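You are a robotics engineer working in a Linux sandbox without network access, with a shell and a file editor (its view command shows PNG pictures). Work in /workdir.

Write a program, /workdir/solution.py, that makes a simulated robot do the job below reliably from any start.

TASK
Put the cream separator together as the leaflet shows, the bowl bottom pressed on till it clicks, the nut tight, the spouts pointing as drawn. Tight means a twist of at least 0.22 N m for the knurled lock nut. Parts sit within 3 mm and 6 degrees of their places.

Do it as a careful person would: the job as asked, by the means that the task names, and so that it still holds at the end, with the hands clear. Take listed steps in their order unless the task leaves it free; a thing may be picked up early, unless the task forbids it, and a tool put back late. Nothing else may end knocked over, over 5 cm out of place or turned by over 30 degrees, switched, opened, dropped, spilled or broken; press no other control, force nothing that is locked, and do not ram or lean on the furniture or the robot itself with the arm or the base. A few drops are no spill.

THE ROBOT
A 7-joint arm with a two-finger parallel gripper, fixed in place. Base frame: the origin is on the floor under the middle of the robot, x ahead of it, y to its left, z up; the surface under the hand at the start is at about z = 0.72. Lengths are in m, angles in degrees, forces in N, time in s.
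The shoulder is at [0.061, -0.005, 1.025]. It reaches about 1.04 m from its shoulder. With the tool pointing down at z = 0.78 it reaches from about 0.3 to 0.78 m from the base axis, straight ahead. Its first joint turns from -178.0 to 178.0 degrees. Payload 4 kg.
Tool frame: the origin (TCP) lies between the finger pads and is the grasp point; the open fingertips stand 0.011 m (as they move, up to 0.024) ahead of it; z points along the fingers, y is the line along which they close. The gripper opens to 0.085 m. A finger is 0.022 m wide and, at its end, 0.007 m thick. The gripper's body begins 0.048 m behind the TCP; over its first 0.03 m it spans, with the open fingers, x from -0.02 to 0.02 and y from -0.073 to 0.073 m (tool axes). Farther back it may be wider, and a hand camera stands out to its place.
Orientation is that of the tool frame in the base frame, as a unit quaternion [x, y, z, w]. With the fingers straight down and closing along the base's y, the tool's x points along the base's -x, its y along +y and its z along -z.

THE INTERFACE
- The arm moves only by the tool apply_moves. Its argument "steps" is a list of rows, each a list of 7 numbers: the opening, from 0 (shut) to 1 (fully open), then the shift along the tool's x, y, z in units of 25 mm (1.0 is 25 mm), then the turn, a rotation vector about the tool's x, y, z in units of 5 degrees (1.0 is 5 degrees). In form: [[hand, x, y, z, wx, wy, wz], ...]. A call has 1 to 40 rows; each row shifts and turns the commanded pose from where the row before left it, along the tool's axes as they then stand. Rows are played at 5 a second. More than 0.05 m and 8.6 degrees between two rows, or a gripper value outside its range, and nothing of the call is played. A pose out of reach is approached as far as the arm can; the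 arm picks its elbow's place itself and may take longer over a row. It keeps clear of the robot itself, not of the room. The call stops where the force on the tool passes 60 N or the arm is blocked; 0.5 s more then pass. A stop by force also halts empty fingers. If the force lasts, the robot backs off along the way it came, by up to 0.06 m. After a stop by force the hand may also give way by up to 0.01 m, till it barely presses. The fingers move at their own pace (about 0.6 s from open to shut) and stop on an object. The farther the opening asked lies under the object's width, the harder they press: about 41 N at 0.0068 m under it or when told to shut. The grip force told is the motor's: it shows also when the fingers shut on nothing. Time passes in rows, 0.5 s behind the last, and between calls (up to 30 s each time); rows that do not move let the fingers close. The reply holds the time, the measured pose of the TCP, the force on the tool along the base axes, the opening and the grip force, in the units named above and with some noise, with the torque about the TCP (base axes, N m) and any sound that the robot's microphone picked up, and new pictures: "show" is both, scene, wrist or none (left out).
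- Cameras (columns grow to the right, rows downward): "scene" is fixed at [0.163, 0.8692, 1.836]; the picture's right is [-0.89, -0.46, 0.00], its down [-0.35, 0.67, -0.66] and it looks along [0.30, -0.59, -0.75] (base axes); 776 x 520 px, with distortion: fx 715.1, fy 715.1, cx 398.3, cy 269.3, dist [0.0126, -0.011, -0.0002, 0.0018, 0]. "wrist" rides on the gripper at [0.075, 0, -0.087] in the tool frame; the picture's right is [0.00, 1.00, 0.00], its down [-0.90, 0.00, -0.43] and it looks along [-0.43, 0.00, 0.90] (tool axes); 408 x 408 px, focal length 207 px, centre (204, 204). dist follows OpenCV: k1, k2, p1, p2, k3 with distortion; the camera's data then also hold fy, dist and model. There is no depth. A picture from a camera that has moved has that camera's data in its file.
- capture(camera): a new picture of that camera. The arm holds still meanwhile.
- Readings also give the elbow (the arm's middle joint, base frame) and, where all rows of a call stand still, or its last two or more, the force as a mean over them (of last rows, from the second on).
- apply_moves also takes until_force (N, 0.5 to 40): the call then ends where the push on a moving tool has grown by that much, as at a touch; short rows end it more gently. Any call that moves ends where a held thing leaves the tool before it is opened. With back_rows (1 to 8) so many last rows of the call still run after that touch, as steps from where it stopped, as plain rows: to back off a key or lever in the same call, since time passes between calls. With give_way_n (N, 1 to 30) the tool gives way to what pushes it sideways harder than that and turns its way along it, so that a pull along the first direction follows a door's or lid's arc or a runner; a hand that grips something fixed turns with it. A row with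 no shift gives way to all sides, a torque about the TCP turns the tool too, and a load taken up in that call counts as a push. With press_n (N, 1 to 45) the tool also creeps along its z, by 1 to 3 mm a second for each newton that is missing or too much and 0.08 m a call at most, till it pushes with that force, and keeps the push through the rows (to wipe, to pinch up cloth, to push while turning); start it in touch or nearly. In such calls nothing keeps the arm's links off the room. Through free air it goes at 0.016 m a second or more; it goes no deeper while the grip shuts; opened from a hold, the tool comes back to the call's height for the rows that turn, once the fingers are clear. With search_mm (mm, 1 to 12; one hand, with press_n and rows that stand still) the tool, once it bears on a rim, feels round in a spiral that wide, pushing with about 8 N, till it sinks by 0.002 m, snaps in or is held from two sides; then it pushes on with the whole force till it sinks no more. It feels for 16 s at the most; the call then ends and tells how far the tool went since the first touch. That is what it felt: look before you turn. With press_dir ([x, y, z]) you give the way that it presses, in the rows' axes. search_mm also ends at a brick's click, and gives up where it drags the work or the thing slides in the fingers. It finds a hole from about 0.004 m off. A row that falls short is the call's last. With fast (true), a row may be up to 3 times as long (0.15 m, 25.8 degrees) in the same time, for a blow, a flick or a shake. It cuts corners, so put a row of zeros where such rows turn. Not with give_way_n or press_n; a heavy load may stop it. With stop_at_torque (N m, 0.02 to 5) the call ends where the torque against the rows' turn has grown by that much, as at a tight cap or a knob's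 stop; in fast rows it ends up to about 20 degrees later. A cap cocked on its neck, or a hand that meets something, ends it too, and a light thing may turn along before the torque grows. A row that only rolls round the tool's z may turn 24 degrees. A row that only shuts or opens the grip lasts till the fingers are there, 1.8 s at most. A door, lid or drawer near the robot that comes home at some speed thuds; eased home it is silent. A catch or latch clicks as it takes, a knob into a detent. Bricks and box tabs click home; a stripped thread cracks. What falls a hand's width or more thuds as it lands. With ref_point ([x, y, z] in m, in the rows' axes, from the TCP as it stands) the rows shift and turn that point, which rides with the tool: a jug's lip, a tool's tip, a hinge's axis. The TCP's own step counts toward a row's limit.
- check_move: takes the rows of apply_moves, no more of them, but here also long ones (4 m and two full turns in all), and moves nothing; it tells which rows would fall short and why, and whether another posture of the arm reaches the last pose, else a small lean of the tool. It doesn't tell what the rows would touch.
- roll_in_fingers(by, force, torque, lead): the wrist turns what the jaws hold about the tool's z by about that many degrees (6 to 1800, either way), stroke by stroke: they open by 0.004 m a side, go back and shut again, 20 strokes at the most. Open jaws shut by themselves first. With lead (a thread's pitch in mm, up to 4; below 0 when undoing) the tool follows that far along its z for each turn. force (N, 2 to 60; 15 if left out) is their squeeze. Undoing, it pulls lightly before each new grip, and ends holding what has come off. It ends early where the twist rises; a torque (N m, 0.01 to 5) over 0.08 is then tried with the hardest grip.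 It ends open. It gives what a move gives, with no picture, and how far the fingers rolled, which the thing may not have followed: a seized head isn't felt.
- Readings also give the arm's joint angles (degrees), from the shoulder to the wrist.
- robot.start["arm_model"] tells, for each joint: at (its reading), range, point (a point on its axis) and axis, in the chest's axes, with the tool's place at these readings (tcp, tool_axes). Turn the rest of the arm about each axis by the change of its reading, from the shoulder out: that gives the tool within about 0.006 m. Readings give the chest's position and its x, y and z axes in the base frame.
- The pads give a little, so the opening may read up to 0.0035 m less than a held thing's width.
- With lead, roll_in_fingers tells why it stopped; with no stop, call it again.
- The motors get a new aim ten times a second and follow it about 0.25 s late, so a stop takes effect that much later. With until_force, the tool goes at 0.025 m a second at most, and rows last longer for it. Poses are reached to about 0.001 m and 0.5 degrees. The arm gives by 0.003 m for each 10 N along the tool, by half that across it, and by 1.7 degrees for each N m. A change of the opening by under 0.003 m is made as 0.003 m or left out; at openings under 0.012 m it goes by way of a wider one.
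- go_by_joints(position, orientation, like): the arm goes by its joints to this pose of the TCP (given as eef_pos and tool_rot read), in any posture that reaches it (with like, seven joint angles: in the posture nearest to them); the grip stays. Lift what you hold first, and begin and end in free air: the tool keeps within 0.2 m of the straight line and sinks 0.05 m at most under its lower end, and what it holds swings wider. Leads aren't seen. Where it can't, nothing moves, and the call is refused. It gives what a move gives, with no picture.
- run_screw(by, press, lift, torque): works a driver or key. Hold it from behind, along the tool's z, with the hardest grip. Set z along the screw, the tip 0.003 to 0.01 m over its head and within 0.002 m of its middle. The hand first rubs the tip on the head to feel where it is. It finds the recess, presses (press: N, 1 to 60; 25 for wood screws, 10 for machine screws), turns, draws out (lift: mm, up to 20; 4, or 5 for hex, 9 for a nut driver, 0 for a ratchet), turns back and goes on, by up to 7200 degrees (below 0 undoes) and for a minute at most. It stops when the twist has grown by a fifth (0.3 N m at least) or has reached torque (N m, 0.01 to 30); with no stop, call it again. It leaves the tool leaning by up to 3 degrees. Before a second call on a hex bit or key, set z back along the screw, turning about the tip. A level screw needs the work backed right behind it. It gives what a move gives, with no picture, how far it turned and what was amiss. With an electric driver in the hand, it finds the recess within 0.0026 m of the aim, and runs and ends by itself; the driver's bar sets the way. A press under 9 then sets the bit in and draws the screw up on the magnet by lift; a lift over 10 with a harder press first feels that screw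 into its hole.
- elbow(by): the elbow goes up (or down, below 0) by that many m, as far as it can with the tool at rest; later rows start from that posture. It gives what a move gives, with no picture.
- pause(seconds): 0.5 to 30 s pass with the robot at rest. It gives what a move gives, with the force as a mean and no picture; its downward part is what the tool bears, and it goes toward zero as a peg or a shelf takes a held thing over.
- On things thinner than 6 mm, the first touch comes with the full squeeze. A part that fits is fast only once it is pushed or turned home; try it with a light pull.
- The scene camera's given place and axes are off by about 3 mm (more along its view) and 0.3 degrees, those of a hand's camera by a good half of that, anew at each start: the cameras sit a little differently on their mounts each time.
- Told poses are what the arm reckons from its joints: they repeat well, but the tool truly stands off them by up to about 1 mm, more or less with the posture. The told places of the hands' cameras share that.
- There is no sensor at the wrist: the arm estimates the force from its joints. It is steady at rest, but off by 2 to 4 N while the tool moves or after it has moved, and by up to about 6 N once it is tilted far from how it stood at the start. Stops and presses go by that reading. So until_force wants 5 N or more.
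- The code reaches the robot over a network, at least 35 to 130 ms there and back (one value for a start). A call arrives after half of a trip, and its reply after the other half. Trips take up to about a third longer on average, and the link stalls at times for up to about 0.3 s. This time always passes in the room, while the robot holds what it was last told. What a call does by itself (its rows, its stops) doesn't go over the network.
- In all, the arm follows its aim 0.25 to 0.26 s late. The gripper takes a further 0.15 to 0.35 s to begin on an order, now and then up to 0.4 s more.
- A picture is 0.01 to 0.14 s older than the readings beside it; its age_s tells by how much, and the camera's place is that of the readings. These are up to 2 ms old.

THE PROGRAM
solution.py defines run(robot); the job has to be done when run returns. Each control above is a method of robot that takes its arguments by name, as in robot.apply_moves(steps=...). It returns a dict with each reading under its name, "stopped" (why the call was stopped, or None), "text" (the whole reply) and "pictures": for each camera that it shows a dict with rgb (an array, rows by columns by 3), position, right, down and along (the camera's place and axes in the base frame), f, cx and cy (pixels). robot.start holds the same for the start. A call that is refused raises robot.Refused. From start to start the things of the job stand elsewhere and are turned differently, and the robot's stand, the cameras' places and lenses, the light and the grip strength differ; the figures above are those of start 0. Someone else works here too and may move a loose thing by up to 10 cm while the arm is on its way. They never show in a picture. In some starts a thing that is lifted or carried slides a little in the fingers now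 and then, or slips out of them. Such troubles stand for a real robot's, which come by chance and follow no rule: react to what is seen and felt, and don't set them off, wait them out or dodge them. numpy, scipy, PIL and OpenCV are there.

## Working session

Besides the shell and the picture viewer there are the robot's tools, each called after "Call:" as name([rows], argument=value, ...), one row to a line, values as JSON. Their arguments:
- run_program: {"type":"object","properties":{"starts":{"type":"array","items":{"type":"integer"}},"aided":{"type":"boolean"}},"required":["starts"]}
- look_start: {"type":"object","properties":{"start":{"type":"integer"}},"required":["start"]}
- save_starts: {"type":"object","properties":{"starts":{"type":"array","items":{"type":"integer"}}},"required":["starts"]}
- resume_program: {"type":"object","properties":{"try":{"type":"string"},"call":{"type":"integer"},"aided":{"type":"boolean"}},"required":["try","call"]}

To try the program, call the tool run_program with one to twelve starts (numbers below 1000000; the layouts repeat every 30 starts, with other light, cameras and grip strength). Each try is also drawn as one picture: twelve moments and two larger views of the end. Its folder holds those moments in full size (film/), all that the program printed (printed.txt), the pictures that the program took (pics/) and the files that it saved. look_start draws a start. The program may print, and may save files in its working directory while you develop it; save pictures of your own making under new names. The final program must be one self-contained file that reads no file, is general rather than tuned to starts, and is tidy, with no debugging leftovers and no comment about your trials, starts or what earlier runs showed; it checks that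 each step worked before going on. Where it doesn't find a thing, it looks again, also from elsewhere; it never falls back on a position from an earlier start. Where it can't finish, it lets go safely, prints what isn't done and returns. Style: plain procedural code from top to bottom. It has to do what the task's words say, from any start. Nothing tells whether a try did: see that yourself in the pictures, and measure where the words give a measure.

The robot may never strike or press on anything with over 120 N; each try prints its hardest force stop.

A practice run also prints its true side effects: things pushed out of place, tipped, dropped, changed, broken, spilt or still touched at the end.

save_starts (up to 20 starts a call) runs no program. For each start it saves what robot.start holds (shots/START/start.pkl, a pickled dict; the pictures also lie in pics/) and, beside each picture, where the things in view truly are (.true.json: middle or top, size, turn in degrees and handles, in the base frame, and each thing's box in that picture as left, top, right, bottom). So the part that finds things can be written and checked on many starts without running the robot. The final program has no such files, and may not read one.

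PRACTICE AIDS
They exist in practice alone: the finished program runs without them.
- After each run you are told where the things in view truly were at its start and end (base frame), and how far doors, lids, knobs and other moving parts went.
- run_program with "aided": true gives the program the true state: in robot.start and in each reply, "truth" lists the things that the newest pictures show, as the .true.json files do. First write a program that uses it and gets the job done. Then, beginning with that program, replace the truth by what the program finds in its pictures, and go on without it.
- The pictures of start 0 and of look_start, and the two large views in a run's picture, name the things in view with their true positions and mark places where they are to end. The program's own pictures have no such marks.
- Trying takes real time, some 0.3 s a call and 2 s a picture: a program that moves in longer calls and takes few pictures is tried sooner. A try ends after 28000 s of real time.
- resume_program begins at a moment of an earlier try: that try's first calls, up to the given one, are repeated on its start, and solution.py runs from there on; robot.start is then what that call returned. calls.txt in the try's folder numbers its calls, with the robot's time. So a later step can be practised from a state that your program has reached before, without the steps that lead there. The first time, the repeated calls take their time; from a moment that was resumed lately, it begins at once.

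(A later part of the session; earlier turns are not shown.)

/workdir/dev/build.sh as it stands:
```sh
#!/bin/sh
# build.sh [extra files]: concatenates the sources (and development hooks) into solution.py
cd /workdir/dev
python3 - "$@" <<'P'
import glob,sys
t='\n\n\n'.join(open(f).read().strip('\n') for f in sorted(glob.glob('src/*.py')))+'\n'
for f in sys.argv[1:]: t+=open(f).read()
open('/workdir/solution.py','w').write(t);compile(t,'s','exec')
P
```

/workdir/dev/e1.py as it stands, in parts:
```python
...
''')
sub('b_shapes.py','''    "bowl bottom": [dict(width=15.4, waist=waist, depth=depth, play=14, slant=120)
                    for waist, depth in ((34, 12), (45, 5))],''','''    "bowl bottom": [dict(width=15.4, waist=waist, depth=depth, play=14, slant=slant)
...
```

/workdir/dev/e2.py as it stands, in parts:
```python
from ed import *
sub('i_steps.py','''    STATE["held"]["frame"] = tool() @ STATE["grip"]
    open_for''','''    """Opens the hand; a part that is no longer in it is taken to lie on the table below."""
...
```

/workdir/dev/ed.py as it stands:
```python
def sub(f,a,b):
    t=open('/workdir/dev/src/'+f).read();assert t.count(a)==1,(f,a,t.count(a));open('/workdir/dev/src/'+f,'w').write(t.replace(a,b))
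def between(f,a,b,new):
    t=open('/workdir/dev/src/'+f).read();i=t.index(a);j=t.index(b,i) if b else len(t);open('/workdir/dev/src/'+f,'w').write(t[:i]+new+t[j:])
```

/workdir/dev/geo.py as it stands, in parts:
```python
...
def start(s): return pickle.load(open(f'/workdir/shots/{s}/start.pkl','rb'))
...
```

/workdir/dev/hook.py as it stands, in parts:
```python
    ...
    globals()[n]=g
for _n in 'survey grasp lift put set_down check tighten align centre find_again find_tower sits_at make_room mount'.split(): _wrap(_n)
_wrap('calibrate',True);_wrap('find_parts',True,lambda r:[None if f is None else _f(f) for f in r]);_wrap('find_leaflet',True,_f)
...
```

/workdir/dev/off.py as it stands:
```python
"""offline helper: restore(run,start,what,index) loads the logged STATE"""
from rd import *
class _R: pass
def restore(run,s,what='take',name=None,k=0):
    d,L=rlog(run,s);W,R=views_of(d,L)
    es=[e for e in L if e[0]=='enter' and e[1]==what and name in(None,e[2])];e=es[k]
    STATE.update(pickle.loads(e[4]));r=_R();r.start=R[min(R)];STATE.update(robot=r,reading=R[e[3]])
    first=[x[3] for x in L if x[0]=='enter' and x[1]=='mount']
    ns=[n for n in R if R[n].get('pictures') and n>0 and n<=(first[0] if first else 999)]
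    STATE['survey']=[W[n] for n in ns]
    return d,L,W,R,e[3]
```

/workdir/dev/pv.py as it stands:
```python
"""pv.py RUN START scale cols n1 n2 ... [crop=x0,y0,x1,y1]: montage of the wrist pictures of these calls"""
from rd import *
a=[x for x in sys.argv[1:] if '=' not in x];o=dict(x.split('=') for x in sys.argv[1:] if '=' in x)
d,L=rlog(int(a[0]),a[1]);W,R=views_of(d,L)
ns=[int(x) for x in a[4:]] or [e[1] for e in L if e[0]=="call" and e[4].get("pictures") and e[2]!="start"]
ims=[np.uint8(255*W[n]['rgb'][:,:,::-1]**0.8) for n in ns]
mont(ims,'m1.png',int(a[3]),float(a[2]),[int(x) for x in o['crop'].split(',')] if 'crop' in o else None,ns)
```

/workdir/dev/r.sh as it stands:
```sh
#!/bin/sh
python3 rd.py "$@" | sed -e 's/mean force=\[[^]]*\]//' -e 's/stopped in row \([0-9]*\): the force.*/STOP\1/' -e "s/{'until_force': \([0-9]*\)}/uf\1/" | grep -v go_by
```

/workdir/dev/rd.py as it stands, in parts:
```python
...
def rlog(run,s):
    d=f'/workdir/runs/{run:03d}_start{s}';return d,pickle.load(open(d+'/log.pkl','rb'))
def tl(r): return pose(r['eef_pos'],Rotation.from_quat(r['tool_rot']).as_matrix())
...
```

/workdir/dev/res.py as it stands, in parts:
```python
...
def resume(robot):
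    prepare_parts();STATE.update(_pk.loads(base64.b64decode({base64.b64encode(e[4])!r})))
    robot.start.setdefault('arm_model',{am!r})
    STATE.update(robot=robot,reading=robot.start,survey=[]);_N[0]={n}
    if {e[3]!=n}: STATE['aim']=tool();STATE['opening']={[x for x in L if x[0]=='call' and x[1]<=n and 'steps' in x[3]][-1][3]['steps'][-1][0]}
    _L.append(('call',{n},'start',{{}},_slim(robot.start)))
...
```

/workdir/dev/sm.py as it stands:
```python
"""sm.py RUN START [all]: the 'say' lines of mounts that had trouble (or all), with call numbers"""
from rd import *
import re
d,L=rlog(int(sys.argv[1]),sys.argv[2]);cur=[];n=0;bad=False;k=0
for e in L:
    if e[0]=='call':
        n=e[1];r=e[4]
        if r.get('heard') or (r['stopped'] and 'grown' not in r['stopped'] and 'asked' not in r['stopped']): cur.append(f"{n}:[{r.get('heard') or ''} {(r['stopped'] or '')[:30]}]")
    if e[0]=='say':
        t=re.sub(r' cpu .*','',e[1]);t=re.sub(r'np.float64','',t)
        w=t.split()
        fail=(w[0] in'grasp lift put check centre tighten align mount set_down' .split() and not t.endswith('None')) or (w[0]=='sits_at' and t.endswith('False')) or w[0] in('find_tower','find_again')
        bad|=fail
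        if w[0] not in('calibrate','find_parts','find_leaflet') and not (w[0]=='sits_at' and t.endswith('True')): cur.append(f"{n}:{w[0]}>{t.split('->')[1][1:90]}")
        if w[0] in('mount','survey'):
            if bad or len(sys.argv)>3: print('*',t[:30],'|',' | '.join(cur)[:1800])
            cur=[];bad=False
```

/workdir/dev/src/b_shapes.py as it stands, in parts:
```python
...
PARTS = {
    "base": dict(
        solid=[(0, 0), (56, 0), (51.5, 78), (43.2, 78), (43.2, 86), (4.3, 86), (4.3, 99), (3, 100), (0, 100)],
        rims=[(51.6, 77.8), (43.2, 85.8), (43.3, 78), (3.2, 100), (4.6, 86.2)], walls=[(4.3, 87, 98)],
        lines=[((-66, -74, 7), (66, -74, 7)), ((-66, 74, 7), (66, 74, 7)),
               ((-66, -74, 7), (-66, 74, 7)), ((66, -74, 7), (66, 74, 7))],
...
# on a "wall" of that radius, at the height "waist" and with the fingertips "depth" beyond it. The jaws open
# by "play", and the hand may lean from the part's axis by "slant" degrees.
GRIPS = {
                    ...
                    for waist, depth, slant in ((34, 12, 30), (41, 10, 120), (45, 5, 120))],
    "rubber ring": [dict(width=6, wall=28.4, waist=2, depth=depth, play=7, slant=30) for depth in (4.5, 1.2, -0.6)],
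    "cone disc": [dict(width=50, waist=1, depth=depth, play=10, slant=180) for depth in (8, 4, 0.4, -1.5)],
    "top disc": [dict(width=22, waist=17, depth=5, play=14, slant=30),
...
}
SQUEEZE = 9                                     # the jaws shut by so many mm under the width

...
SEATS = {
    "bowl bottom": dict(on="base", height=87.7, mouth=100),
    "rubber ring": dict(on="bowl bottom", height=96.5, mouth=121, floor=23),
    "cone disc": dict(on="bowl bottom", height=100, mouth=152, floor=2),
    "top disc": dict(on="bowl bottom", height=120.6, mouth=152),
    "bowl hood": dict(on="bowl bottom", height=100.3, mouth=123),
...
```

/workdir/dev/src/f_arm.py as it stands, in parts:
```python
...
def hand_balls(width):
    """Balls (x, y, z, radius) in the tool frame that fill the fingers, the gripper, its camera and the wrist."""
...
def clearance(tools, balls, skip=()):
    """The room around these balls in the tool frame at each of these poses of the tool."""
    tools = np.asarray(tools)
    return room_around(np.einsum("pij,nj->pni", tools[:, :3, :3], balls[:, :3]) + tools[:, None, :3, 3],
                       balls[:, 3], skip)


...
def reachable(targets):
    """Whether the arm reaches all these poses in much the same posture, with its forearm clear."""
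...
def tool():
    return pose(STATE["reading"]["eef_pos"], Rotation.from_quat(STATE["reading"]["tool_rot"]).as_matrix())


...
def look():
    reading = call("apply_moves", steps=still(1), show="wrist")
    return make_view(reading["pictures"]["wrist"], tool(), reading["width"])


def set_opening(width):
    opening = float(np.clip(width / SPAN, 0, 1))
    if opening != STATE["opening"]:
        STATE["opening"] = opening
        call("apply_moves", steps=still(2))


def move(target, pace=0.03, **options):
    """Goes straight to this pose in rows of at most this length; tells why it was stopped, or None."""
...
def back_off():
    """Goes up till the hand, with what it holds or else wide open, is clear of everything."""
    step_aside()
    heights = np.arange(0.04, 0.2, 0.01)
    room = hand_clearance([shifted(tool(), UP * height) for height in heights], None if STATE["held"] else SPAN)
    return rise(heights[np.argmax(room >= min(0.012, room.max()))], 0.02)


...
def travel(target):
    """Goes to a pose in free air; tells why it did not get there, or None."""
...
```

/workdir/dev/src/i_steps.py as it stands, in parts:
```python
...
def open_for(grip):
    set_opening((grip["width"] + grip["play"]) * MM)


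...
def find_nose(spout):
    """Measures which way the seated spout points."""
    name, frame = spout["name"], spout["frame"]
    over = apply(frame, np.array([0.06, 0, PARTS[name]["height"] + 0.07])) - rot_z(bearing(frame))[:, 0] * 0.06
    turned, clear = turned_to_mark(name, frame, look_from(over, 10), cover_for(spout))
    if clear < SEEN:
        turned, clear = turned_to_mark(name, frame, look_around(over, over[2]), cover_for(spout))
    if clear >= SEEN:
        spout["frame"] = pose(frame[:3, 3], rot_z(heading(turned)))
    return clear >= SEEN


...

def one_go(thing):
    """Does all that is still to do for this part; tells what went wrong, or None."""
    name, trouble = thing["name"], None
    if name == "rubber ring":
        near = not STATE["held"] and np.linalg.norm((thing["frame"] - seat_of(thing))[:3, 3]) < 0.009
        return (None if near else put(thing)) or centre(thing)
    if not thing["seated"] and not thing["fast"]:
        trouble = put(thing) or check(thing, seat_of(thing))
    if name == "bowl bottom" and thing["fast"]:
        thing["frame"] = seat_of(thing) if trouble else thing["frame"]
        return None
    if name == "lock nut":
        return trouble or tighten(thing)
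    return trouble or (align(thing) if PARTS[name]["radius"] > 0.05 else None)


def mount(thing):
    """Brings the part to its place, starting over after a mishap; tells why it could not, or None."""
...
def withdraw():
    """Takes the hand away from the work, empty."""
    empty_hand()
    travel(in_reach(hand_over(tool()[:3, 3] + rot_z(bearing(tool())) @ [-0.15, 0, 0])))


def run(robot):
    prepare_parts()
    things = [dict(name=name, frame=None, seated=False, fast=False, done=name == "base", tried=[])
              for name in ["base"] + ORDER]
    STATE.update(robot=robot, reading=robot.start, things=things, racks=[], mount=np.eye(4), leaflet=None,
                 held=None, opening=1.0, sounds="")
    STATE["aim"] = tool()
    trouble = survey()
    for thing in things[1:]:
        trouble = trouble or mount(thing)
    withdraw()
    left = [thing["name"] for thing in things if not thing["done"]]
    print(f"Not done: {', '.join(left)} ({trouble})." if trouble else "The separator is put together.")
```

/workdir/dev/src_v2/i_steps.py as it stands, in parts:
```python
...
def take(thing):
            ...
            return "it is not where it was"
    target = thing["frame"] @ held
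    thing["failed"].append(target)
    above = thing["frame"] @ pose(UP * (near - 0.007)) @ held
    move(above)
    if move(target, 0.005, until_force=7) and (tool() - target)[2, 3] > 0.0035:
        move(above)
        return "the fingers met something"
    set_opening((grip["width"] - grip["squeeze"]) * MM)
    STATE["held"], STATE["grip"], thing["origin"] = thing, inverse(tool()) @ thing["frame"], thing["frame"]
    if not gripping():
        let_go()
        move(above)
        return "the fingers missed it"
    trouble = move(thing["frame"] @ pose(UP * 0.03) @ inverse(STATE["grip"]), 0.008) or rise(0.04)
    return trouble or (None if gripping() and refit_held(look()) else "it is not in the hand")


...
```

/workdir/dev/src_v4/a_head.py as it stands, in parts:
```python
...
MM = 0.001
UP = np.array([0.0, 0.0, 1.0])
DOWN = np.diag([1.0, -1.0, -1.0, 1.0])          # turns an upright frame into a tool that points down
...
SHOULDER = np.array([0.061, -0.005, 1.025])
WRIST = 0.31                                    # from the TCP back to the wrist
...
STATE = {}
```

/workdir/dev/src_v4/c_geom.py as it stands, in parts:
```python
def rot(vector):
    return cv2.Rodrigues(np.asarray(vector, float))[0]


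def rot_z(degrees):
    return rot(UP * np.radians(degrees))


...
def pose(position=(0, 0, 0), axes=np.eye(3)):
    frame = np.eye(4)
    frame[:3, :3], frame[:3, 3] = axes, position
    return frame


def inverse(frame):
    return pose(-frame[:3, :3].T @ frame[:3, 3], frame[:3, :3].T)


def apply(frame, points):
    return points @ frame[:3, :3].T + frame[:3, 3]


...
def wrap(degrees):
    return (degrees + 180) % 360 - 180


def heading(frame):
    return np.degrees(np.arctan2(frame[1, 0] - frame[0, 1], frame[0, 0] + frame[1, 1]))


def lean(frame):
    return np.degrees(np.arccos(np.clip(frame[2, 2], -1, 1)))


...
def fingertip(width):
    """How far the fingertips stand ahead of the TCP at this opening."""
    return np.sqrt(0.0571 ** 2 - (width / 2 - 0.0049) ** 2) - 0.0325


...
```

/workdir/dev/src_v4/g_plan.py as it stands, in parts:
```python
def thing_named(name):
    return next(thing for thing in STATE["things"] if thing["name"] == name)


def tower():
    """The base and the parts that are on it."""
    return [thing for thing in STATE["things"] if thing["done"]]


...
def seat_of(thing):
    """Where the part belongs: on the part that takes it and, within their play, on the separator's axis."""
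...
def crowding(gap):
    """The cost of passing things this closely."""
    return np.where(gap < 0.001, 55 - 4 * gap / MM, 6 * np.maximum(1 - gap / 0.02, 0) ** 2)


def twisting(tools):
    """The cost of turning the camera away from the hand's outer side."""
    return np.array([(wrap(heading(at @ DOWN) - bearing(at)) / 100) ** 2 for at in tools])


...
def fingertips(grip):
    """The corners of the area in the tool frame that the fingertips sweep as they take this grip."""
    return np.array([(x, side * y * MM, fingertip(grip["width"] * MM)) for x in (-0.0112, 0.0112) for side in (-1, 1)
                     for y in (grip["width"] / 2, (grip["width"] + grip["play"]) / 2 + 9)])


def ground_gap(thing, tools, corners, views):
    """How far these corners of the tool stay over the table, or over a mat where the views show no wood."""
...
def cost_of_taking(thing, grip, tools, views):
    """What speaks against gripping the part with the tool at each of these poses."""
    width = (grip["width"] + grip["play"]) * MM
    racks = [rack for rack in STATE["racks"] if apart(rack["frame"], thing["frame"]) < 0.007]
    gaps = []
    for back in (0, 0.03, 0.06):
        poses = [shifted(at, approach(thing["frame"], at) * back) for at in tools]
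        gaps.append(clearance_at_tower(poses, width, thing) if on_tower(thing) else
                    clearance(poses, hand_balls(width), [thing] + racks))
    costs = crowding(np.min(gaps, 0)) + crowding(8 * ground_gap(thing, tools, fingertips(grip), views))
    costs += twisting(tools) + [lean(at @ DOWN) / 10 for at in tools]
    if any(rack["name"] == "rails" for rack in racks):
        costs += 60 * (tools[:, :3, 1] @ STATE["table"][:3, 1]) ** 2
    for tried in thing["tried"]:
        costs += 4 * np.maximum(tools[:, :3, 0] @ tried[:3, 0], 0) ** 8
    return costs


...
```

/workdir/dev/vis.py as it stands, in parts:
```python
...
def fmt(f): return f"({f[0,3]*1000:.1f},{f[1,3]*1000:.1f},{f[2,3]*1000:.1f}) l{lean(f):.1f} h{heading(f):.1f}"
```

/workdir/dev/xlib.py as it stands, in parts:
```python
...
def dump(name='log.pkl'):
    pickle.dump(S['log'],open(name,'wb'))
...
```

```bash
cd /workdir/dev; cat > tr.py <<'E'
"""tr.py RUN START name [a b]: true poses of a part whenever they change, with the step at work"""
from rd import *
d,L=rlog(int(sys.argv[1]),sys.argv[2]);last=None;ctx=''
a,b=(int(sys.argv[4]),int(sys.argv[5])) if len(sys.argv)>4 else (0,9999)
for e in L:
    if e[0]=='enter' and e[1]!='sits_at': ctx=f"{e[1]} {e[2]}"
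    if e[0]=='call' and e[4].get('truth') and a<=e[1]<=b:
        v=[(t['centre'],t['tilt'],t.get('yaw')) for t in e[4]['truth'] if t['name']==sys.argv[3]]
        if v and v!=last: print(e[1],e[2][:5],ctx,*v,fmt(tl(e[4])@DOWN));last=v
E
python3 tr.py 28 58 "skim milk spout" | tail -12; python3 - <<'E'
from rd import *
for s in (35,38,40):
    d,L=rlog(28,s);C={e[1]:e for e in L if e[0]=='call'};n=0
    for e in L:
        if e[0]=='call': n=e[1]
        if e[0]=='say' and e[1].startswith('lift') and 'come along' in e[1]:
            print(s,n,e[1]);os.system(f"./r.sh 28 {s} {n-3} {n} | cut -c1-200")
            print(C[n-1][4]['stopped'])
E
```

```text
322 apply lift skim milk spout ([0.476, -0.135, 0.836], 0, -89.0) (475.6,-93.8,884.0) l0.1 h40.0
323 go_by lift skim milk spout ([0.476, -0.135, 0.912], 0, -89.0) (475.7,-93.8,960.6) l0.1 h40.1
324 go_by lift skim milk spout ([0.526, 0.112, 0.953], 0, -179.0) (566.5,112.8,1001.3) l0.2 h-49.7
325 apply lift skim milk spout ([0.526, 0.112, 0.953], 1, -179.0) (566.5,112.6,1001.4) l0.2 h-49.7
326 apply lift skim milk spout ([0.58, 0.098, 0.934], 0, -179.0) (620.3,98.7,982.4) l0.1 h-50.2
327 apply lift skim milk spout ([0.579, 0.098, 0.934], 0, -179.0) (620.1,99.2,982.3) l0.2 h-50.2
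328 apply lift skim milk spout ([0.579, 0.098, 0.926], 0, -179.0) (620.2,99.0,974.2) l0.3 h-50.2
329 apply lift skim milk spout ([0.579, 0.099, 0.851], 0, -179.0) (619.5,99.7,898.9) l0.2 h-50.2
330 apply lift skim milk spout ([0.579, 0.098, 0.836], 0, -179.0) (619.7,99.2,884.4) l0.1 h-50.2
354 apply lift cream spout ([0.594, 0.096, 0.836], 0, 158.0) (554.7,110.7,905.4) l0.5 h29.7
375 apply grasp cream spout ([0.594, 0.097, 0.836], 0, 158.0) (574.9,117.6,905.1) l4.8 h7.6
376 apply grasp cream spout ([0.593, 0.097, 0.836], 0, 158.0) (573.6,118.1,905.5) l0.5 h7.6
203 apply t340 (591.1,227.6,751.8) l0.1 h18.8 F[1, 0, 1] w59.5/0 uf7 
204 apply t342 (591.1,227.6,752.2) l0.1 h18.6 F[1, 0, 1] w48.8/41   
  # grasp cone disc -> None cpu 1.1
205 apply t344 (591.0,227.6,777.6) l0.2 h18.6 F[1, -1, 1] w37.6/0 uf20 stopped in row 4: the held thing left the tool; the commanded pose is now the measured one
206 apply t345 (590.8,227.6,777.2) l0.2 h18.6 F[2, -1, 1] w60.0/0   
  # lift cone disc -> it did not come along cpu 0.0
  # put cone disc -> it did not come along cpu 1.1
431 apply t893 (746.1,-192.8,760.1) l0.2 h-41.0 F[1, 0, 0] w16.8/0 uf7 
432 apply t894 (746.1,-192.7,760.3) l0.2 h-41.0 F[1, 0, 1] w4.3/39   
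  # grasp float chamber -> None cpu 0.6
433 apply t896 (746.3,-192.7,789.9) l0.2 h-41.0 F[1, 1, 0] w0.0/34 uf20 stopped in row 4: the held thing left the tool; the commanded pose is now the measured one
434 apply t898 (746.2,-192.5,789.9) l0.2 h-41.0 F[1, 0, 0] w16.1/0   
  # lift float chamber -> it did not come along cpu 0.0
  # put float chamber -> it did not come along cpu 0.6
343 apply t669 (471.8,167.5,743.3) l0.1 h120.0 F[1, -1, 2] w60.4/0 uf7 
344 apply t671 (472.1,167.4,745.2) l0.5 h120.0 F[2, -1, 6] w42.4/2   
  # grasp cone disc -> None cpu 1.6
345 apply t672 (472.3,167.7,750.3) l0.4 h120.2 F[1, 0, 3] w32.8/1 uf20 stopped in row 1: the held thing left the tool; the commanded pose is now the measured one
346 apply t673 (472.2,167.7,750.3) l0.3 h120.2 F[0, 0, 0] w60.8/0   
  # lift cone disc -> it did not come along cpu 0.0
  # put cone disc -> it did not come along cpu 1.6
320 apply t713 (507.6,-129.6,806.4) l0.0 h-110.0 F[0, 0, 2] w13.6/0 uf7 
321 apply t715 (507.6,-129.5,806.5) l0.0 h-110.0 F[0, 0, 2] w3.2/44   
  # grasp skim milk spout -> None cpu 16.4
322 apply t716 (507.9,-129.1,831.8) l0.0 h-110.0 F[-1, -1, -1] w0.0/40 uf20 stopped in row 4: the held thing left the tool; the commanded pose is now the measured one
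323 apply t718 (508.0,-129.0,831.8) l0.2 h-110.0 F[-1, -1, -1] w14.0/0   
  # lift skim milk spout -> it did not come along cpu 0.0
  # put skim milk spout -> it did not come along cpu 16.4
35 206 lift cone disc -> it did not come along cpu 0.0
stopped in row 4: the held thing left the tool; the commanded pose is now the measured one
35 434 lift float chamber -> it did not come along cpu 0.0
stopped in row 4: the held thing left the tool; the commanded pose is now the measured one
38 346 lift cone disc -> it did not come along cpu 0.0
stopped in row 1: the held thing left the tool; the commanded pose is now the measured one
40 323 lift skim milk spout -> it did not come along cpu 0.0
stopped in row 4: the held thing left the tool; the commanded pose is now the measured one
```

```bash
cd /workdir/dev; python3 sm.py 28 38 | tail -1 | cut -c1-1500; python3 - <<'E'
from rd import *
d,L=rlog(28,38);n=0;k=0
for e in L:
    if e[0]=='call': n=e[1]
    if e[0]=='say' and e[1].startswith('grasp') and 'missed' in e[1]:
        k+=1
        if k in(1,2,3): os.system(f"./r.sh 28 38 {n-5} {n} | grep -v ' q0.* d.*z' | cut -c1-200;./r.sh 28 38 {n-6} {n} | grep 'fit' | tail -1")
E
```

```text
* mount cone disc -> the fingers | 302:plan_grip>w50 d8 (0.3,0.2,13.9)l0.0h-150 | 306:plan_grip>w50 d8 (0.0,0.0,13.9)l0.0h-150 | 311:grasp>None | 314:lift>None | 316:[thud the held thing left the tool; ] | 316:put>the held thing left the tool; the commanded pose is now the measured one | 336:candidates>[(0.9, '(471.3,167.5,720.1)l2.9h-0'), (0.26, '(378.7,54.2,754.0)l43.6h-2')] | 336:candidates>[(0.38, '(593.7,31.2,750.0)l89.5h2'), (0.36, '(595.4,66.6,746.0)l92.1h0'), (0.29, '(365.9 | 336:candidates>[(0.37, '(471.5,167.5,722.4)l177.0h-6'), (0.33, '(375.1,45.8,750.7)l162.8h-77'), (0.3, '( | 336:find_again>True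 | 336:plan_grip>w50 d-1.5 (-0.4,0.6,23.4)l0.0h120 | 339:plan_grip>w50 d-1.5 (-0.0,0.0,23.4)l0.0h120 | 344:grasp>None | 345:[ stopped in row 1: the held thi] | 346:lift>it did not come along | 346:put>it did not come along | 356:candidates>[(0.89, '(472.1,168.1,719.8)l2.7h-0'), (0.46, '(377.0,46.6,736.8)l23.1h5'), (0.31, '(480. | 356:candidates>[(0.47, '(590.1,50.0,757.1)l87.3h-0'), (0.3, '(458.4,63.8,766.2)l87.8h1'), (0.27, '(386.6 | 356:candidates>[(0.42, '(616.3,46.8,739.1)l105.1h-8'), (0.31, '(376.5,49.4,750.1)l158.6h28'), (0.29, '(4 | 356:find_again>True | 356:plan_grip>w50 d-1.5 (-0.2,0.6,23.4)l0.0h110 | 359:plan_grip>w50 d-1.5 (-0.0,0.0,23.4)l0.0h100 | 366:grasp>the fingers missed it | 366:put>the fingers missed it | 376:candidates>[(0.91, '(472.8,168.1,719.8)l2.6h-0'), (0.46, '(376.8,46.2,736.8)l22.1h5'), (0.33, '(480. | 376:candidates>[(0.44, '(590.0,37.7,750.1)l7
362 apply t712 (472.9,168.0,756.9) l0.3 h100.0 F[1, 0, 1] w60.4/0  
363 apply t713 (472.8,168.0,743.7) l0.1 h100.0 F[1, 0, 2] w60.4/0 uf7 
364 apply t714 (473.2,168.4,745.2) l0.2 h100.0 F[0, 0, 6] w41.6/5   
365 apply t716 (473.3,168.2,746.2) l0.3 h100.0 F[1, 0, 1] w60.0/0   
366 apply t717 (472.6,168.2,756.5) l0.1 h100.0 F[2, 1, 0] w60.0/0  
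  # grasp cone disc -> the fingers missed it cpu 1.7
  # put cone disc -> the fingers missed it cpu 1.7
    fit cone disc v[359, 361] q0.63 (472.7,168.1,720.0) l0.0 h0.1 d[-0.0, -0.1, 0.0] err[-0.3, -0.9, 0.3] z719.8 tilt0
382 apply t756 (473.4,168.0,756.6) l0.1 h130.1 F[0, 0, 2] w60.0/0  
383 apply t757 (472.8,167.7,743.5) l0.1 h130.1 F[0, 1, 2] w60.0/0 uf7 
384 apply t758 (473.6,168.2,745.4) l0.1 h130.1 F[0, 0, 6] w41.6/2   
385 apply t760 (473.5,168.2,745.6) l0.1 h130.1 F[0, 0, 2] w60.4/0   
386 apply t761 (473.0,167.9,756.5) l0.1 h130.1 F[0, -1, 1] w60.0/0  
  # grasp cone disc -> the fingers missed it cpu 1.8
  # put cone disc -> the fingers missed it cpu 1.8
    fit cone disc v[379, 381] q0.64 (473.2,168.2,720.0) l0.0 h0.0 d[-0.0, 0.0, 0.0] err[0.2, -0.8, 0.3] z719.8 tilt0
404 apply t812 (472.9,169.6,758.2) l10.0 h-80.1 F[2, 2, 2] w60.0/0  
405 apply t813 (472.9,170.1,743.3) l10.0 h-80.1 F[1, 1, 2] w60.0/0 uf7 
406 apply t815 (473.6,170.9,746.7) l10.0 h-80.1 F[1, 2, 2] w41.2/1  stopped in row 2: the held thing left the tool; the commanded pose is now the measured one 
407 apply t816 (473.6,170.9,746.6) l10.0 h-80.0 F[1, 2, 1] w60.4/0   
408 apply t817 (473.7,170.8,761.1) l10.0 h-80.1 F[1, 2, 1] w60.4/0  
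  # grasp cone disc -> the fingers missed it cpu 1.7
  # put cone disc -> the fingers missed it cpu 1.7
    fit cone disc v[399, 403] q0.71 (473.2,168.4,720.1) l0.1 h0.1 d[-0.0, 0.1, 0.1] err[0.2, -0.6, 0.3] z719.8 tilt0
```

```bash
cd /workdir/dev; ./r.sh 28 58 346 380 | grep -v "fit" | cut -c1-170;  python3 tr.py 28 58 "cream spout" 340 380 | cut -c1-130; python3 pv.py 28 58 1.1 3 349 351 357 
```

```text
  # lift cream spout -> None cpu 0.1
349 apply t769 (554.4,111.1,934.3) l0.3 h29.7 F[-1, -1, -2] w3.2/37  
351 apply t771 (553.6,110.3,926.4) l0.3 h29.7 F[2, -1, 0] w3.2/38 uf7 
352 apply t772 (554.1,110.7,916.5) l0.3 h29.7 F[2, -2, 1] w3.2/37 uf7 
353 apply t775 (554.7,110.7,905.5) l0.5 h29.7 F[1, -1, 1] w3.2/37 uf7 STOP9
354 apply t776 (554.7,110.7,905.4) l0.5 h29.7 F[1, 0, 0] w14.1/0   
  # put cream spout -> None cpu 1.1
355 apply t778 (554.0,110.6,935.3) l0.5 h29.7 F[-1, -2, -2] w14.1/0  
356 apply t778 (553.9,110.9,940.3) l0.5 h29.7 F[-2, -1, -1] w14.1/0  
  # sits_at cream spout -> False cpu 0.2
  # sits_at cream spout -> True cpu 0.6
  # check cream spout -> None cpu 1.0
  # turned_to_mark cream spout -> ('(583.7,63.8,870.4)l3.6h178', np.float64(177.6), np.float64(0.69)) cpu 0.6
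  # plan_grip cream spout -> w4 d9 (9.2,-52.2,37.5)l0.0h-170 cpu 0.2
  # plan_grip cream spout -> w4 d9 (8.3,-52.4,37.5)l0.0h-170 cpu 0.2
371 apply t802 (572.0,119.4,942.1) l4.8 h7.6 F[0, 0, -1] w14.1/0  
373 apply t804 (573.0,118.5,934.7) l4.8 h7.6 F[1, 1, 1] w14.1/0  
374 apply t805 (575.4,117.4,905.1) l4.8 h7.6 F[0, -1, 2] w14.1/0 uf7 
375 apply t807 (574.9,117.6,905.1) l4.8 h7.6 F[0, 0, 0] w3.2/37   
  # grasp cream spout -> None cpu 1.0
376 apply t808 (573.6,118.1,905.5) l0.5 h7.6 F[1, -1, 0] w3.2/37 uf10 
377 apply t808 (571.9,117.2,905.3) l0.2 h9.9 F[0, 1, 1] w3.2/37 uf10 
378 apply t809 (571.8,117.5,904.9) l0.1 h9.9 F[0, 0, 3] w3.2/37 uf7 
379 apply t811 (571.6,117.9,904.1) l0.1 h9.9 F[-1, 0, 1] w14.1/0   
380 apply t812 (571.6,117.7,933.7) l0.2 h9.9 F[0, -1, -2] w14.1/0  
340 apply grasp cream spout ([0.408, -0.371, 0.741], 5, 178.0) (452.1,-381.9,794.8) l4.2 h-61.8
343 apply grasp cream spout ([0.409, -0.369, 0.742], 5, 176.0) (452.9,-379.5,765.2) l4.6 h-61.8
344 apply lift cream spout ([0.408, -0.371, 0.772], 5, 176.0) (451.7,-381.6,795.4) l4.8 h-61.8
345 apply lift cream spout ([0.409, -0.371, 0.812], 5, 176.0) (452.3,-381.4,835.7) l4.6 h-61.8
346 apply lift cream spout ([0.409, -0.371, 0.811], 5, 176.0) (452.3,-381.3,835.2) l4.8 h-61.8
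347 go_by lift cream spout ([0.523, 0.017, 0.93], 0, -92.0) (530.9,61.6,953.5) l0.6 h29.8
348 apply lift cream spout ([0.523, 0.017, 0.929], 0, -92.0) (530.9,61.4,953.1) l0.4 h29.7
349 apply lift cream spout ([0.547, 0.066, 0.911], 0, -92.0) (554.4,111.1,934.3) l0.3 h29.7
351 apply lift cream spout ([0.546, 0.065, 0.903], 0, -92.0) (553.6,110.3,926.4) l0.3 h29.7
352 apply lift cream spout ([0.547, 0.066, 0.893], 0, -92.0) (554.1,110.7,916.5) l0.3 h29.7
353 apply lift cream spout ([0.547, 0.066, 0.882], 0, -92.0) (554.7,110.7,905.5) l0.5 h29.7
354 apply lift cream spout ([0.55, 0.065, 0.883], 5, -93.0) (554.7,110.7,905.4) l0.5 h29.7
375 apply grasp cream spout ([0.55, 0.066, 0.883], 5, -92.0) (574.9,117.6,905.1) l4.8 h7.6
376 apply grasp cream spout ([0.547, 0.067, 0.882], 0, -92.0) (573.6,118.1,905.5) l0.5 h7.6
377 apply grasp cream spout ([0.547, 0.065, 0.882], 0, -90.0) (571.9,117.2,905.3) l0.2 h9.9
379 apply grasp cream spout ([0.547, 0.066, 0.882], 0, -90.0) (571.6,117.9,904.1) l0.1 h9.9Traceback (most recent call last):
  File "/workdir/dev/pv.py", line 6, in <module>
    ims=[np.uint8(255*W[n]['rgb'][:,:,::-1]**0.8) for n in ns]
                      ~^^^
  File "/workdir/dev/rd.py", line 12, in __missing__
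    i=[e[1] for e in cs].index(n);r=cs[i][4];s[n]=make_view(dict(r['pictures']['wrist'],rgb=np.array(Image.open(fs[i]).convert('RGB'))),tl(r),r['width']);s[n]['n']=n;return s[n]
ValueError: 349 is not in list
```

View /workdir/dev/m1.png

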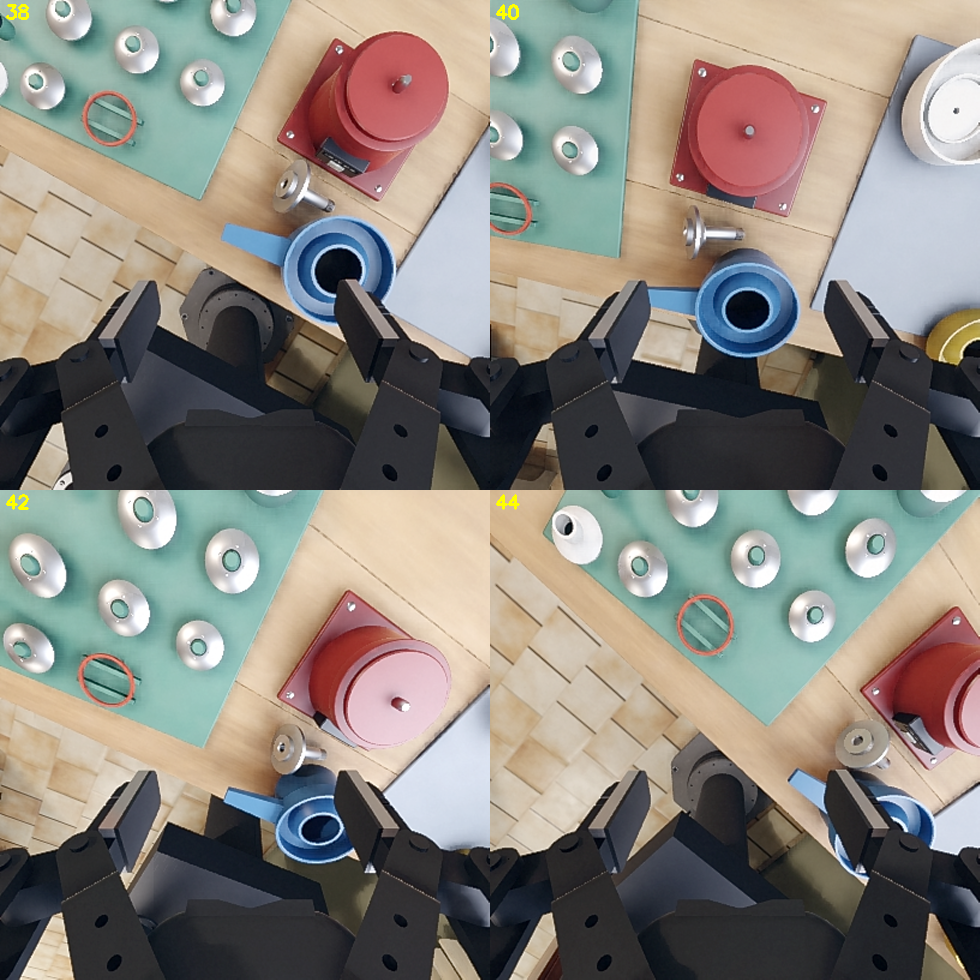

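```bash
cd /workdir/dev; cat > e3.py <<'E'
from ed import *
sub('b_shapes.py','for depth in (4.5, 1.2, -0.6)]','for depth in (4.5, 3)]')
sub('b_shapes.py','for depth in (8, 4, 0.4, -1.5)]','for depth in (8, 5, 2.2)]')
sub('b_shapes.py','''SQUEEZE = 9 ''','''NOSES = {"skim milk spout": dict(width=20, place=(104, 0, 54), play=16),
         "cream spout": dict(width=14, place=(104, 0, 6), play=16)}
SQUEEZE = 9 ''')
sub('b_shapes.py','''# by "play", and the hand may lean from the part's axis by "slant" degrees.''','''# by "play", and the hand may lean from the part's axis by "slant" degrees. A seated spout is turned by its
# nose, with the fingertips at that "place".''')
sub('g_plan.py','''    costs = crowding(np.min(gaps, 0)) + crowding(8 * ground_gap(thing, tools, fingertips(grip), views))
''','''    costs = crowding(np.min(gaps, 0)) + crowding(8 * (ground_gap(thing, tools, fingertips(grip), views) + 0.0022))
''')
open('src/g_plan.py','a').write('''

def plan_turning(spout):
    """The pose of the tool in the spout's frame that suits best to turn it by its nose, or None."""
    grip = NOSES[spout["name"]]
    options = []
    for tilt in (0, 15, 30, 45, 60):
        for turn in (0, 180):
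            hold = pose(np.array(grip["place"]) * MM, rot([0, np.radians(tilt), 0]) @ rot_z(turn)) @ DOWN
            hold = hold @ pose(-UP * fingertip(grip["width"] * MM))
            tools = [frame @ hold @ pose(-UP * back) for frame in (spout["frame"], seat_of(spout)) for back in (0, 0.05)]
            gap = clearance(tools, hand_balls((grip["width"] + grip["play"]) * MM), [spout]).min()
            if gap > 0.001 and reachable(tools):
                options.append((crowding(gap) + twisting(tools)[0] + tilt / 20, hold))
    return min([(99, None), *options], key=lambda option: option[0])[1]
''')
sub('i_steps.py','''np.array([0.06, 0, PARTS[name]["height"] + 0.07]))''','''np.array([0.06 + 0.07 * spout["done"], 0, PARTS[name]["height"] + 0.07]))''')
sub('i_steps.py','''def one_go(thing):''','''def turn_by_nose(spout):
    """Turns a spout that bears other parts into its direction; tells what went wrong, or None."""
    grip, seat, hold = NOSES[spout["name"]], seat_of(spout), plan_turning(spout)
    if hold is None:
        return "there is no way to grip the nose of a spout"
    open_for(grip)
    trouble = travel(spout["frame"] @ hold @ pose(-UP * 0.05))
    if trouble:
        return trouble
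    if not move(spout["frame"] @ hold, 0.005, until_force=7):
        set_opening((grip["width"] - SQUEEZE) * MM)
        off = wrap(heading(spout["frame"]) - heading(seat))
        for turn in np.linspace(off, 0, int(abs(off) / 5) + 2)[1:]:
            move(seat @ pose(axes=rot_z(turn)) @ hold, 0.003, until_force=10)
        open_for(grip)
        spout["frame"] = tool() @ inverse(hold)
    move(STATE["aim"] @ pose(-UP * 0.05), 0.01)
    return back_off()


def keep_spouts():
    """Sees to it that the spouts still point as drawn; tells what went wrong, or None."""
    spouts = [thing for thing in tower()[:-1] if "points" in SEATS.get(thing["name"], {})]
    trouble = None
    for _ in range(6):
        astray = [spout for spout in spouts
                  if find_nose(spout) and abs(wrap(heading(spout["frame"]) - heading(seat_of(spout)))) > 3.5]
        if not astray:
            return None
        trouble = turn_by_nose(astray[0])
    return trouble or "the spouts do not stay as drawn"


def one_go(thing):''')
sub('i_steps.py','''        trouble = trouble or mount(thing)
''','''        trouble = trouble or mount(thing) or keep_spouts()
''')
sub('i_steps.py','''    left = [thing["name"] for thing in things if not thing["done"]]
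''','''    left = [thing["name"] for thing in things if not thing["done"]] or ["the spouts"]
''')
E
python3 e3.py; sed -i "s/sits_at make_room mount'/sits_at make_room turn_by_nose mount'/" hook.py; cat res.py x1.py
```

```text
"""res.py RUN START CALL experiment.py : builds solution.py that resumes with the STATE last logged at or before CALL"""
import sys,base64,subprocess,pickle
run,s,n,ex=int(sys.argv[1]),sys.argv[2],int(sys.argv[3]),sys.argv[4]
d=f'/workdir/runs/{run:03d}_start{s}';L=pickle.load(open(d+'/log.pkl','rb'))
e=[e for e in L if e[0]=='enter' and e[3]<=n][-1];print('state from',e[1:4])
am=[e for e in L if e[0]=='call'][0][4].get('arm_model')
open('_res.py','w').write(f'''
import base64
def resume(robot):
    prepare_parts();STATE.update(_pk.loads(base64.b64decode({base64.b64encode(e[4])!r})))
    robot.start.setdefault('arm_model',{am!r})
    STATE.update(robot=robot,reading=robot.start,survey=[]);_N[0]={n}
    if {e[3]!=n}: STATE['aim']=tool();STATE['opening']={[x for x in L if x[0]=='call' and x[1]<=n and 'steps' in x[3]][-1][3]['steps'][-1][0]}
    _L.append(('call',{n},'start',{{}},_slim(robot.start)))
'''+open(ex).read())
subprocess.run(['./build.sh','hook.py','_res.py'])
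def run(robot):
    resume(robot)
    try:
        STATE["survey"]=sweep()
        nut=thing_named("lock nut")
        # put it in the open, then treat it as lying the other way up
        print(grasp(nut) or lift(nut) or set_down(nut)); back_off(); find_again(nut)
        nut["frame"]=turned_over("lock nut",nut["frame"])
        for _ in range(6):
            if lean(nut["frame"])<25: break
            t=grasp(nut) or lift(nut) or set_down(nut); print(t); back_off()
            if STATE["held"]: break
            find_again(nut); print(_f(nut["frame"]))
        t=put(nut); print('put',t); print(check(nut,seat_of(nut)),_f(nut["frame"]))
    finally: _pk.dump(_L,open('log.pkl','wb'))
```

```bash
cd /workdir/dev; cat > x2.py <<'E'
def run(robot):
    resume(robot)
    try:
        thing_named("tap pin")["done"]=True
        print(keep_spouts());withdraw();look()
    finally: _pk.dump(_L,open('log.pkl','wb'))
E
python3 sm.py 28 58 all | tail -1 | cut -c1-300; tail -3 ../runs/028_start58/calls.txt | cut -c1-100; python3 res.py 28 58 479 x2.py
```

```text
* mount tap pin -> None | 455:plan_grip>w19 d9 (-0.0,-0.1,102.4)l0.0h-130 | 460:plan_grip>w19 d9 (-0.0,-0.0,102.4)l0.0h-130 | 465:grasp>None | 468:lift>None | 477:put>None | 480:check>None | 480:mount>None
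480 960.5 s apply_moves
481 961.8 s apply_moves
482 964.0 s go_by_joints
state from ('check', 'tap pin', 477)
```

```bash
cd /workdir/dev; python3 res.py 28 58 480 x2.py
```

```text
state from ('sits_at', 'tap pin', 480)
```

Call:
resume_program(try="028_start58", call=480, aided=true)

```text
start 58: the program ran to its end; ended at 1068 s after 64 calls; force stops 0; side effects: none; picture: runs/029_start58/film.png
truly, at the start (base frame, m): separator base middle [0.58, 0.065, 0.77], turned -90.0 degrees; rubber ring middle [0.432, 0.313, 0.737], turned -88.0 degrees; cone disc middle [0.429, 0.394, 0.743], turned -88.0 degrees; cone disc middle [0.516, 0.235, 0.743], turned -88.0 degrees; cone disc middle [0.513, 0.316, 0.743], turned -88.0 degrees; cone disc middle [0.51, 0.397, 0.743], turned -88.0 degrees; cone disc middle [0.598, 0.238, 0.743], turned -88.0 degrees; cone disc middle [0.595, 0.319, 0.743], turned -88.0 degrees; top disc middle [0.62, 0.521, 0.735], turned -144.0 degrees; bowl hood middle [0.431, 0.083, 0.743], turned 11.0 degrees; skim milk spout middle [0.476, -0.136, 0.765], turned -90.0 degrees; cream spout middle [0.408, -0.371, 0.741], turned 178.0 degrees; float chamber middle [0.752, -0.081, 0.741], turned -175.0 degrees; float middle [0.682, 0.437, 0.735], turned -67.0 degrees; milk tank middle [0.64, -0.363, 0.768], turned 72.0 degrees; tap pin middle [0.466, 0.466, 0.776], turned -88.0 degrees
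truly, at the end (base frame, m): separator base middle [0.581, 0.065, 0.77], turned -90.0 degrees; skim milk spout middle [0.581, 0.1, 0.836], turned -180.0 degrees; cream spout middle [0.55, 0.053, 0.882], turned -68.0 degrees; float chamber middle [0.581, 0.065, 0.907], turned -146.0 degrees; milk tank middle [0.581, 0.065, 0.959], turned 132.0 degrees; tap pin middle [0.581, 0.065, 0.974], turned -103.0 degrees
there is no way to grip the nose of a spout
```

```bash
cd /workdir/dev; cat > t38.py <<'E'
from off import *
d,L=rlog(29,58)
for e in L:
    if e[0]=='say': print(e[1][:110])
e=[e for e in L if e[0]=='enter' and e[1]=='turn_by_nose'][1]
C={x[1]:x[4] for x in L if x[0]=='call'}
class _R: pass
STATE.update(pickle.loads(e[4]));r=_R();r.start=C[480];STATE.update(robot=r,reading=C[e[3]])
print(r.start['arm_model']['range'])
spout=thing_named('cream spout');grip=NOSES[spout['name']]
for tilt in (0,10,20,30,45,60):
    for turn in (0,180):
        hold = pose(np.array(grip["place"]) * MM, rot([0, np.radians(tilt), 0]) @ rot_z(turn)) @ DOWN
        hold = hold @ pose(-UP * fingertip(grip["width"] * MM))
        tools = [frame @ hold @ pose(-UP * back) for frame in (spout["frame"], seat_of(spout)) for back in (0, 0.05)]
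        gap = clearance(tools, hand_balls((grip["width"] + grip["play"]) * MM), [spout]).min()
        print(tilt,turn,round(gap*1000),[None if j is None else np.round(j).astype(int).tolist() for j in map(joints_for,tools[::2])],round(np.linalg.norm(apply(tools[1], -WRIST * UP) - SHOULDER),3))
E
python3 t38.py
```

```text
turned_to_mark skim milk spout -> ('(579.8,66.9,797.8)l0.8h68', np.float64(68.1), np.float64(0.73)) cpu 0.8
turned_to_mark cream spout -> ('(579.8,65.7,867.8)l0.3h-180', np.float64(-179.8), np.float64(0.75)) cpu 0.6
turn_by_nose skim milk spout -> None cpu 0.3
turned_to_mark skim milk spout -> ('(580.6,67.3,798.3)l0.8h90', np.float64(90.4), np.float64(0.69)) cpu 0.8
turned_to_mark cream spout -> ('(580.6,66.1,867.6)l0.3h-158', np.float64(-157.5), np.float64(0.74)) cpu 0.6
turn_by_nose cream spout -> there is no way to grip the nose of a spout cpu 0.0
turned_to_mark skim milk spout -> ('(580.5,67.5,798.2)l0.8h91', np.float64(90.7), np.float64(0.68)) cpu 0.8
turned_to_mark cream spout -> ('(580.5,65.7,867.8)l0.3h-158', np.float64(-157.7), np.float64(0.77)) cpu 0.5
turn_by_nose cream spout -> there is no way to grip the nose of a spout cpu 0.0
turned_to_mark skim milk spout -> ('(580.7,67.2,798.3)l0.8h90', np.float64(90.2), np.float64(0.7)) cpu 0.8
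turned_to_mark cream spout -> ('(580.4,65.7,867.8)l0.2h-158', np.float64(-157.7), np.float64(0.77)) cpu 0.6
turn_by_nose cream spout -> there is no way to grip the nose of a spout cpu 0.0
turned_to_mark skim milk spout -> ('(580.6,67.5,798.2)l0.7h90', np.float64(90.4), np.float64(0.68)) cpu 0.8
turned_to_mark cream spout -> ('(580.5,65.7,867.8)l0.2h-158', np.float64(-157.6), np.float64(0.76)) cpu 0.5
turn_by_nose cream spout -> there is no way to grip the nose of a spout cpu 0.0
turned_to_mark skim milk spout -> ('(580.6,67.5,798.2)l0.7h90', np.float64(90.3), np.float64(0.69)) cpu 0.9
turned_to_mark cream spout -> ('(580.4,65.6,867.8)l0.2h-158', np.float64(-157.7), np.float64(0.77)) cpu 0.6
turn_by_nose cream spout -> there is no way to grip the nose of a spout cpu 0.0
[[-175.0, 175.0], [-126.0, 126.0], [-175.0, 175.0], [2.0, 145.0], [-175.0, 175.0], [-117.0, 117.0], [-175.0, 175.0]]
0 0 -15 [[3, 25, 0, 103, 0, 51, -161], None] 0.484
0 180 -40 [[3, 25, 0, 104, 0, 51, 19], [9, 25, 0, 104, 0, 51, -9]] 0.484
10 0 5 [[0, 20, 0, 114, -6, 37, -153], [10, 19, 0, 115, 3, 36, 168]] 0.427
10 180 -28 [[0, 20, 0, 114, -6, 37, 27], [10, 19, 0, 115, 3, 36, -12]] 0.427
20 0 24 [[-3, 16, 0, 124, -22, 23, -135], [12, 15, 0, 126, 12, 20, 158]] 0.368
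20 180 -20 [[-3, 16, 0, 124, -22, 23, 45], [12, 15, 0, 126, 12, 20, -22]] 0.368
30 0 33 [[-8, 15, 0, 134, -72, 16, -82], [14, 13, 0, 136, 78, 7, 89]] 0.308
30 180 -11 [[-8, 15, 0, 134, -72, 16, 98], [14, 13, 0, 136, 79, 7, -91]] 0.308
45 0 38 [None, None] 0.222
45 180 21 [None, None] 0.222
60 0 40 [None, None] 0.155
60 180 40 [None, None] 0.155
```

```bash
cd /workdir/dev; cat > e4.py <<'E'
from ed import *
between('g_plan.py','def plan_turning',None,'''def plan_turning(spout):
    """The grip, and the tool's pose in the spout's frame, that suit best to turn it by its nose.

    Jaws that stand askew to the nose only shut till they touch it.
    """
    nose, options = NOSES[spout["name"]], [(99, None, None)]
    for turn in (0, 180, 30, -30, 50, -50):
        cosine, sine = abs(rot_z(turn)[:2, 0])
        grip = dict(width=nose["width"] * cosine + 22 * sine, play=16, squeeze=SQUEEZE * (turn % 180 == 0))
        for tilt in (0, 10, 15, 20, 30, 38, 45):
            hold = pose(np.array(nose["place"]) * MM, rot([0, np.radians(tilt), 0]) @ rot_z(turn)) @ DOWN
            hold = hold @ pose(-UP * fingertip(grip["width"] * MM))
            tools = [frame @ hold @ pose(-UP * back) for frame in (spout["frame"], seat_of(spout)) for back in (0, 0.05)]
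            gap = clearance(tools, hand_balls((grip["width"] + grip["play"]) * MM), [spout]).min()
            if gap > 0.003 and reachable(tools):
                options.append((crowding(gap) + twisting(tools)[0] + tilt / 20 + 20 * sine, grip, hold))
    return min(options, key=lambda option: option[0])[1:]
''')
sub('b_shapes.py','''NOSES = {"skim milk spout": dict(width=20, place=(104, 0, 54), play=16),
         "cream spout": dict(width=14, place=(104, 0, 6), play=16)}''','''NOSES = {"skim milk spout": dict(width=20, place=(104, 0, 54)), "cream spout": dict(width=14, place=(104, 0, 6))}''')
sub('i_steps.py','''    grip, seat, hold = NOSES[spout["name"]], seat_of(spout), plan_turning(spout)
''','''    seat, (grip, hold) = seat_of(spout), plan_turning(spout)
''')
sub('i_steps.py','''        set_opening((grip["width"] - SQUEEZE) * MM)
        off = wrap''','''        set_opening((grip["width"] - grip["squeeze"]) * MM)
        off = wrap''')
E
python3 e4.py; cat > t39.py <<'E'
from off import *
for s in (30,31,32,39,43,58):
  for last in ('float chamber','tap pin'):
    d,L,W,R,n=restore(28,s,'sits_at',last,-1);thing_named(last).update(done=True,frame=seat_of(thing_named(last)));o=[]
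    for nm in ('skim milk spout','cream spout'):
        sp=thing_named(nm);f=sp['frame']
        for off in (-25,-8,8,25):
            sp['frame']=seat_of(sp)@pose(axes=rot_z(off));g,h=plan_turning(sp)
            o.append('NONE' if g is None else f"{lean(h@DOWN):.0f}/{heading(h@DOWN):.0f}")
        sp['frame']=f;o.append('|')
    print(s,last,*o)
E
python3 t39.py
```

```text
30 float chamber 0/0 0/0 0/0 0/180 | 0/180 0/180 0/180 0/180 |
30 tap pin 20/0 20/0 20/0 20/0 | 10/-30 20/30 20/0 20/0 |
31 float chamber 0/0 0/0 0/0 0/180 | 0/180 0/180 0/180 0/180 |
31 tap pin 20/0 20/0 20/0 20/0 | 15/-30 20/-30 20/0 20/0 |
32 float chamber 0/0 0/0 0/0 0/0 | 0/180 0/180 0/180 0/180 |
32 tap pin 20/0 20/0 20/0 20/0 | 15/-30 20/-30 20/30 15/30 |
39 float chamber 0/0 0/0 0/0 0/0 | 0/180 0/180 0/180 0/180 |
39 tap pin 15/0 20/0 20/0 20/0 | 20/0 20/0 20/0 10/30 |
43 float chamber 0/0 0/0 0/0 0/180 | 0/180 0/180 0/180 0/180 |
43 tap pin 20/0 20/0 20/0 20/0 | 10/-30 20/30 20/0 20/0 |
58 float chamber 0/0 0/0 0/0 0/0 | 0/180 0/180 0/180 0/180 |
58 tap pin 20/0 20/0 20/0 20/0 | 20/0 20/0 20/-30 15/30 |
```

```bash
cd /workdir/dev; python3 res.py 28 58 480 x2.py
```

```text
state from ('sits_at', 'tap pin', 480)
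```

Call:
resume_program(try="028_start58", call=480, aided=true)

```text
start 58: the program ran to its end; ended at 1219 s after 127 calls; force stops 0; side effects: none; picture: runs/030_start58/film.png
truly, at the start (base frame, m): separator base middle [0.58, 0.065, 0.77], turned -90.0 degrees; rubber ring middle [0.432, 0.313, 0.737], turned -88.0 degrees; cone disc middle [0.429, 0.394, 0.743], turned -88.0 degrees; cone disc middle [0.516, 0.235, 0.743], turned -88.0 degrees; cone disc middle [0.513, 0.316, 0.743], turned -88.0 degrees; cone disc middle [0.51, 0.397, 0.743], turned -88.0 degrees; cone disc middle [0.598, 0.238, 0.743], turned -88.0 degrees; cone disc middle [0.595, 0.319, 0.743], turned -88.0 degrees; top disc middle [0.62, 0.521, 0.735], turned -144.0 degrees; bowl hood middle [0.431, 0.083, 0.743], turned 11.0 degrees; skim milk spout middle [0.476, -0.136, 0.765], turned -90.0 degrees; cream spout middle [0.408, -0.371, 0.741], turned 178.0 degrees; float chamber middle [0.752, -0.081, 0.741], turned -175.0 degrees; float middle [0.682, 0.437, 0.735], turned -67.0 degrees; milk tank middle [0.64, -0.363, 0.768], turned 72.0 degrees; tap pin middle [0.466, 0.466, 0.776], turned -88.0 degrees
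truly, at the end (base frame, m): separator base middle [0.581, 0.065, 0.77], turned -90.0 degrees; skim milk spout middle [0.59, 0.098, 0.836], turned 167.0 degrees; cream spout middle [0.55, 0.06, 0.882], turned -81.0 degrees; float chamber middle [0.583, 0.067, 0.907], turned -163.0 degrees; milk tank middle [0.584, 0.066, 0.959], turned 116.0 degrees; tap pin middle [0.583, 0.067, 0.974], turned -106.0 degrees
the spouts do not stay as drawn
```

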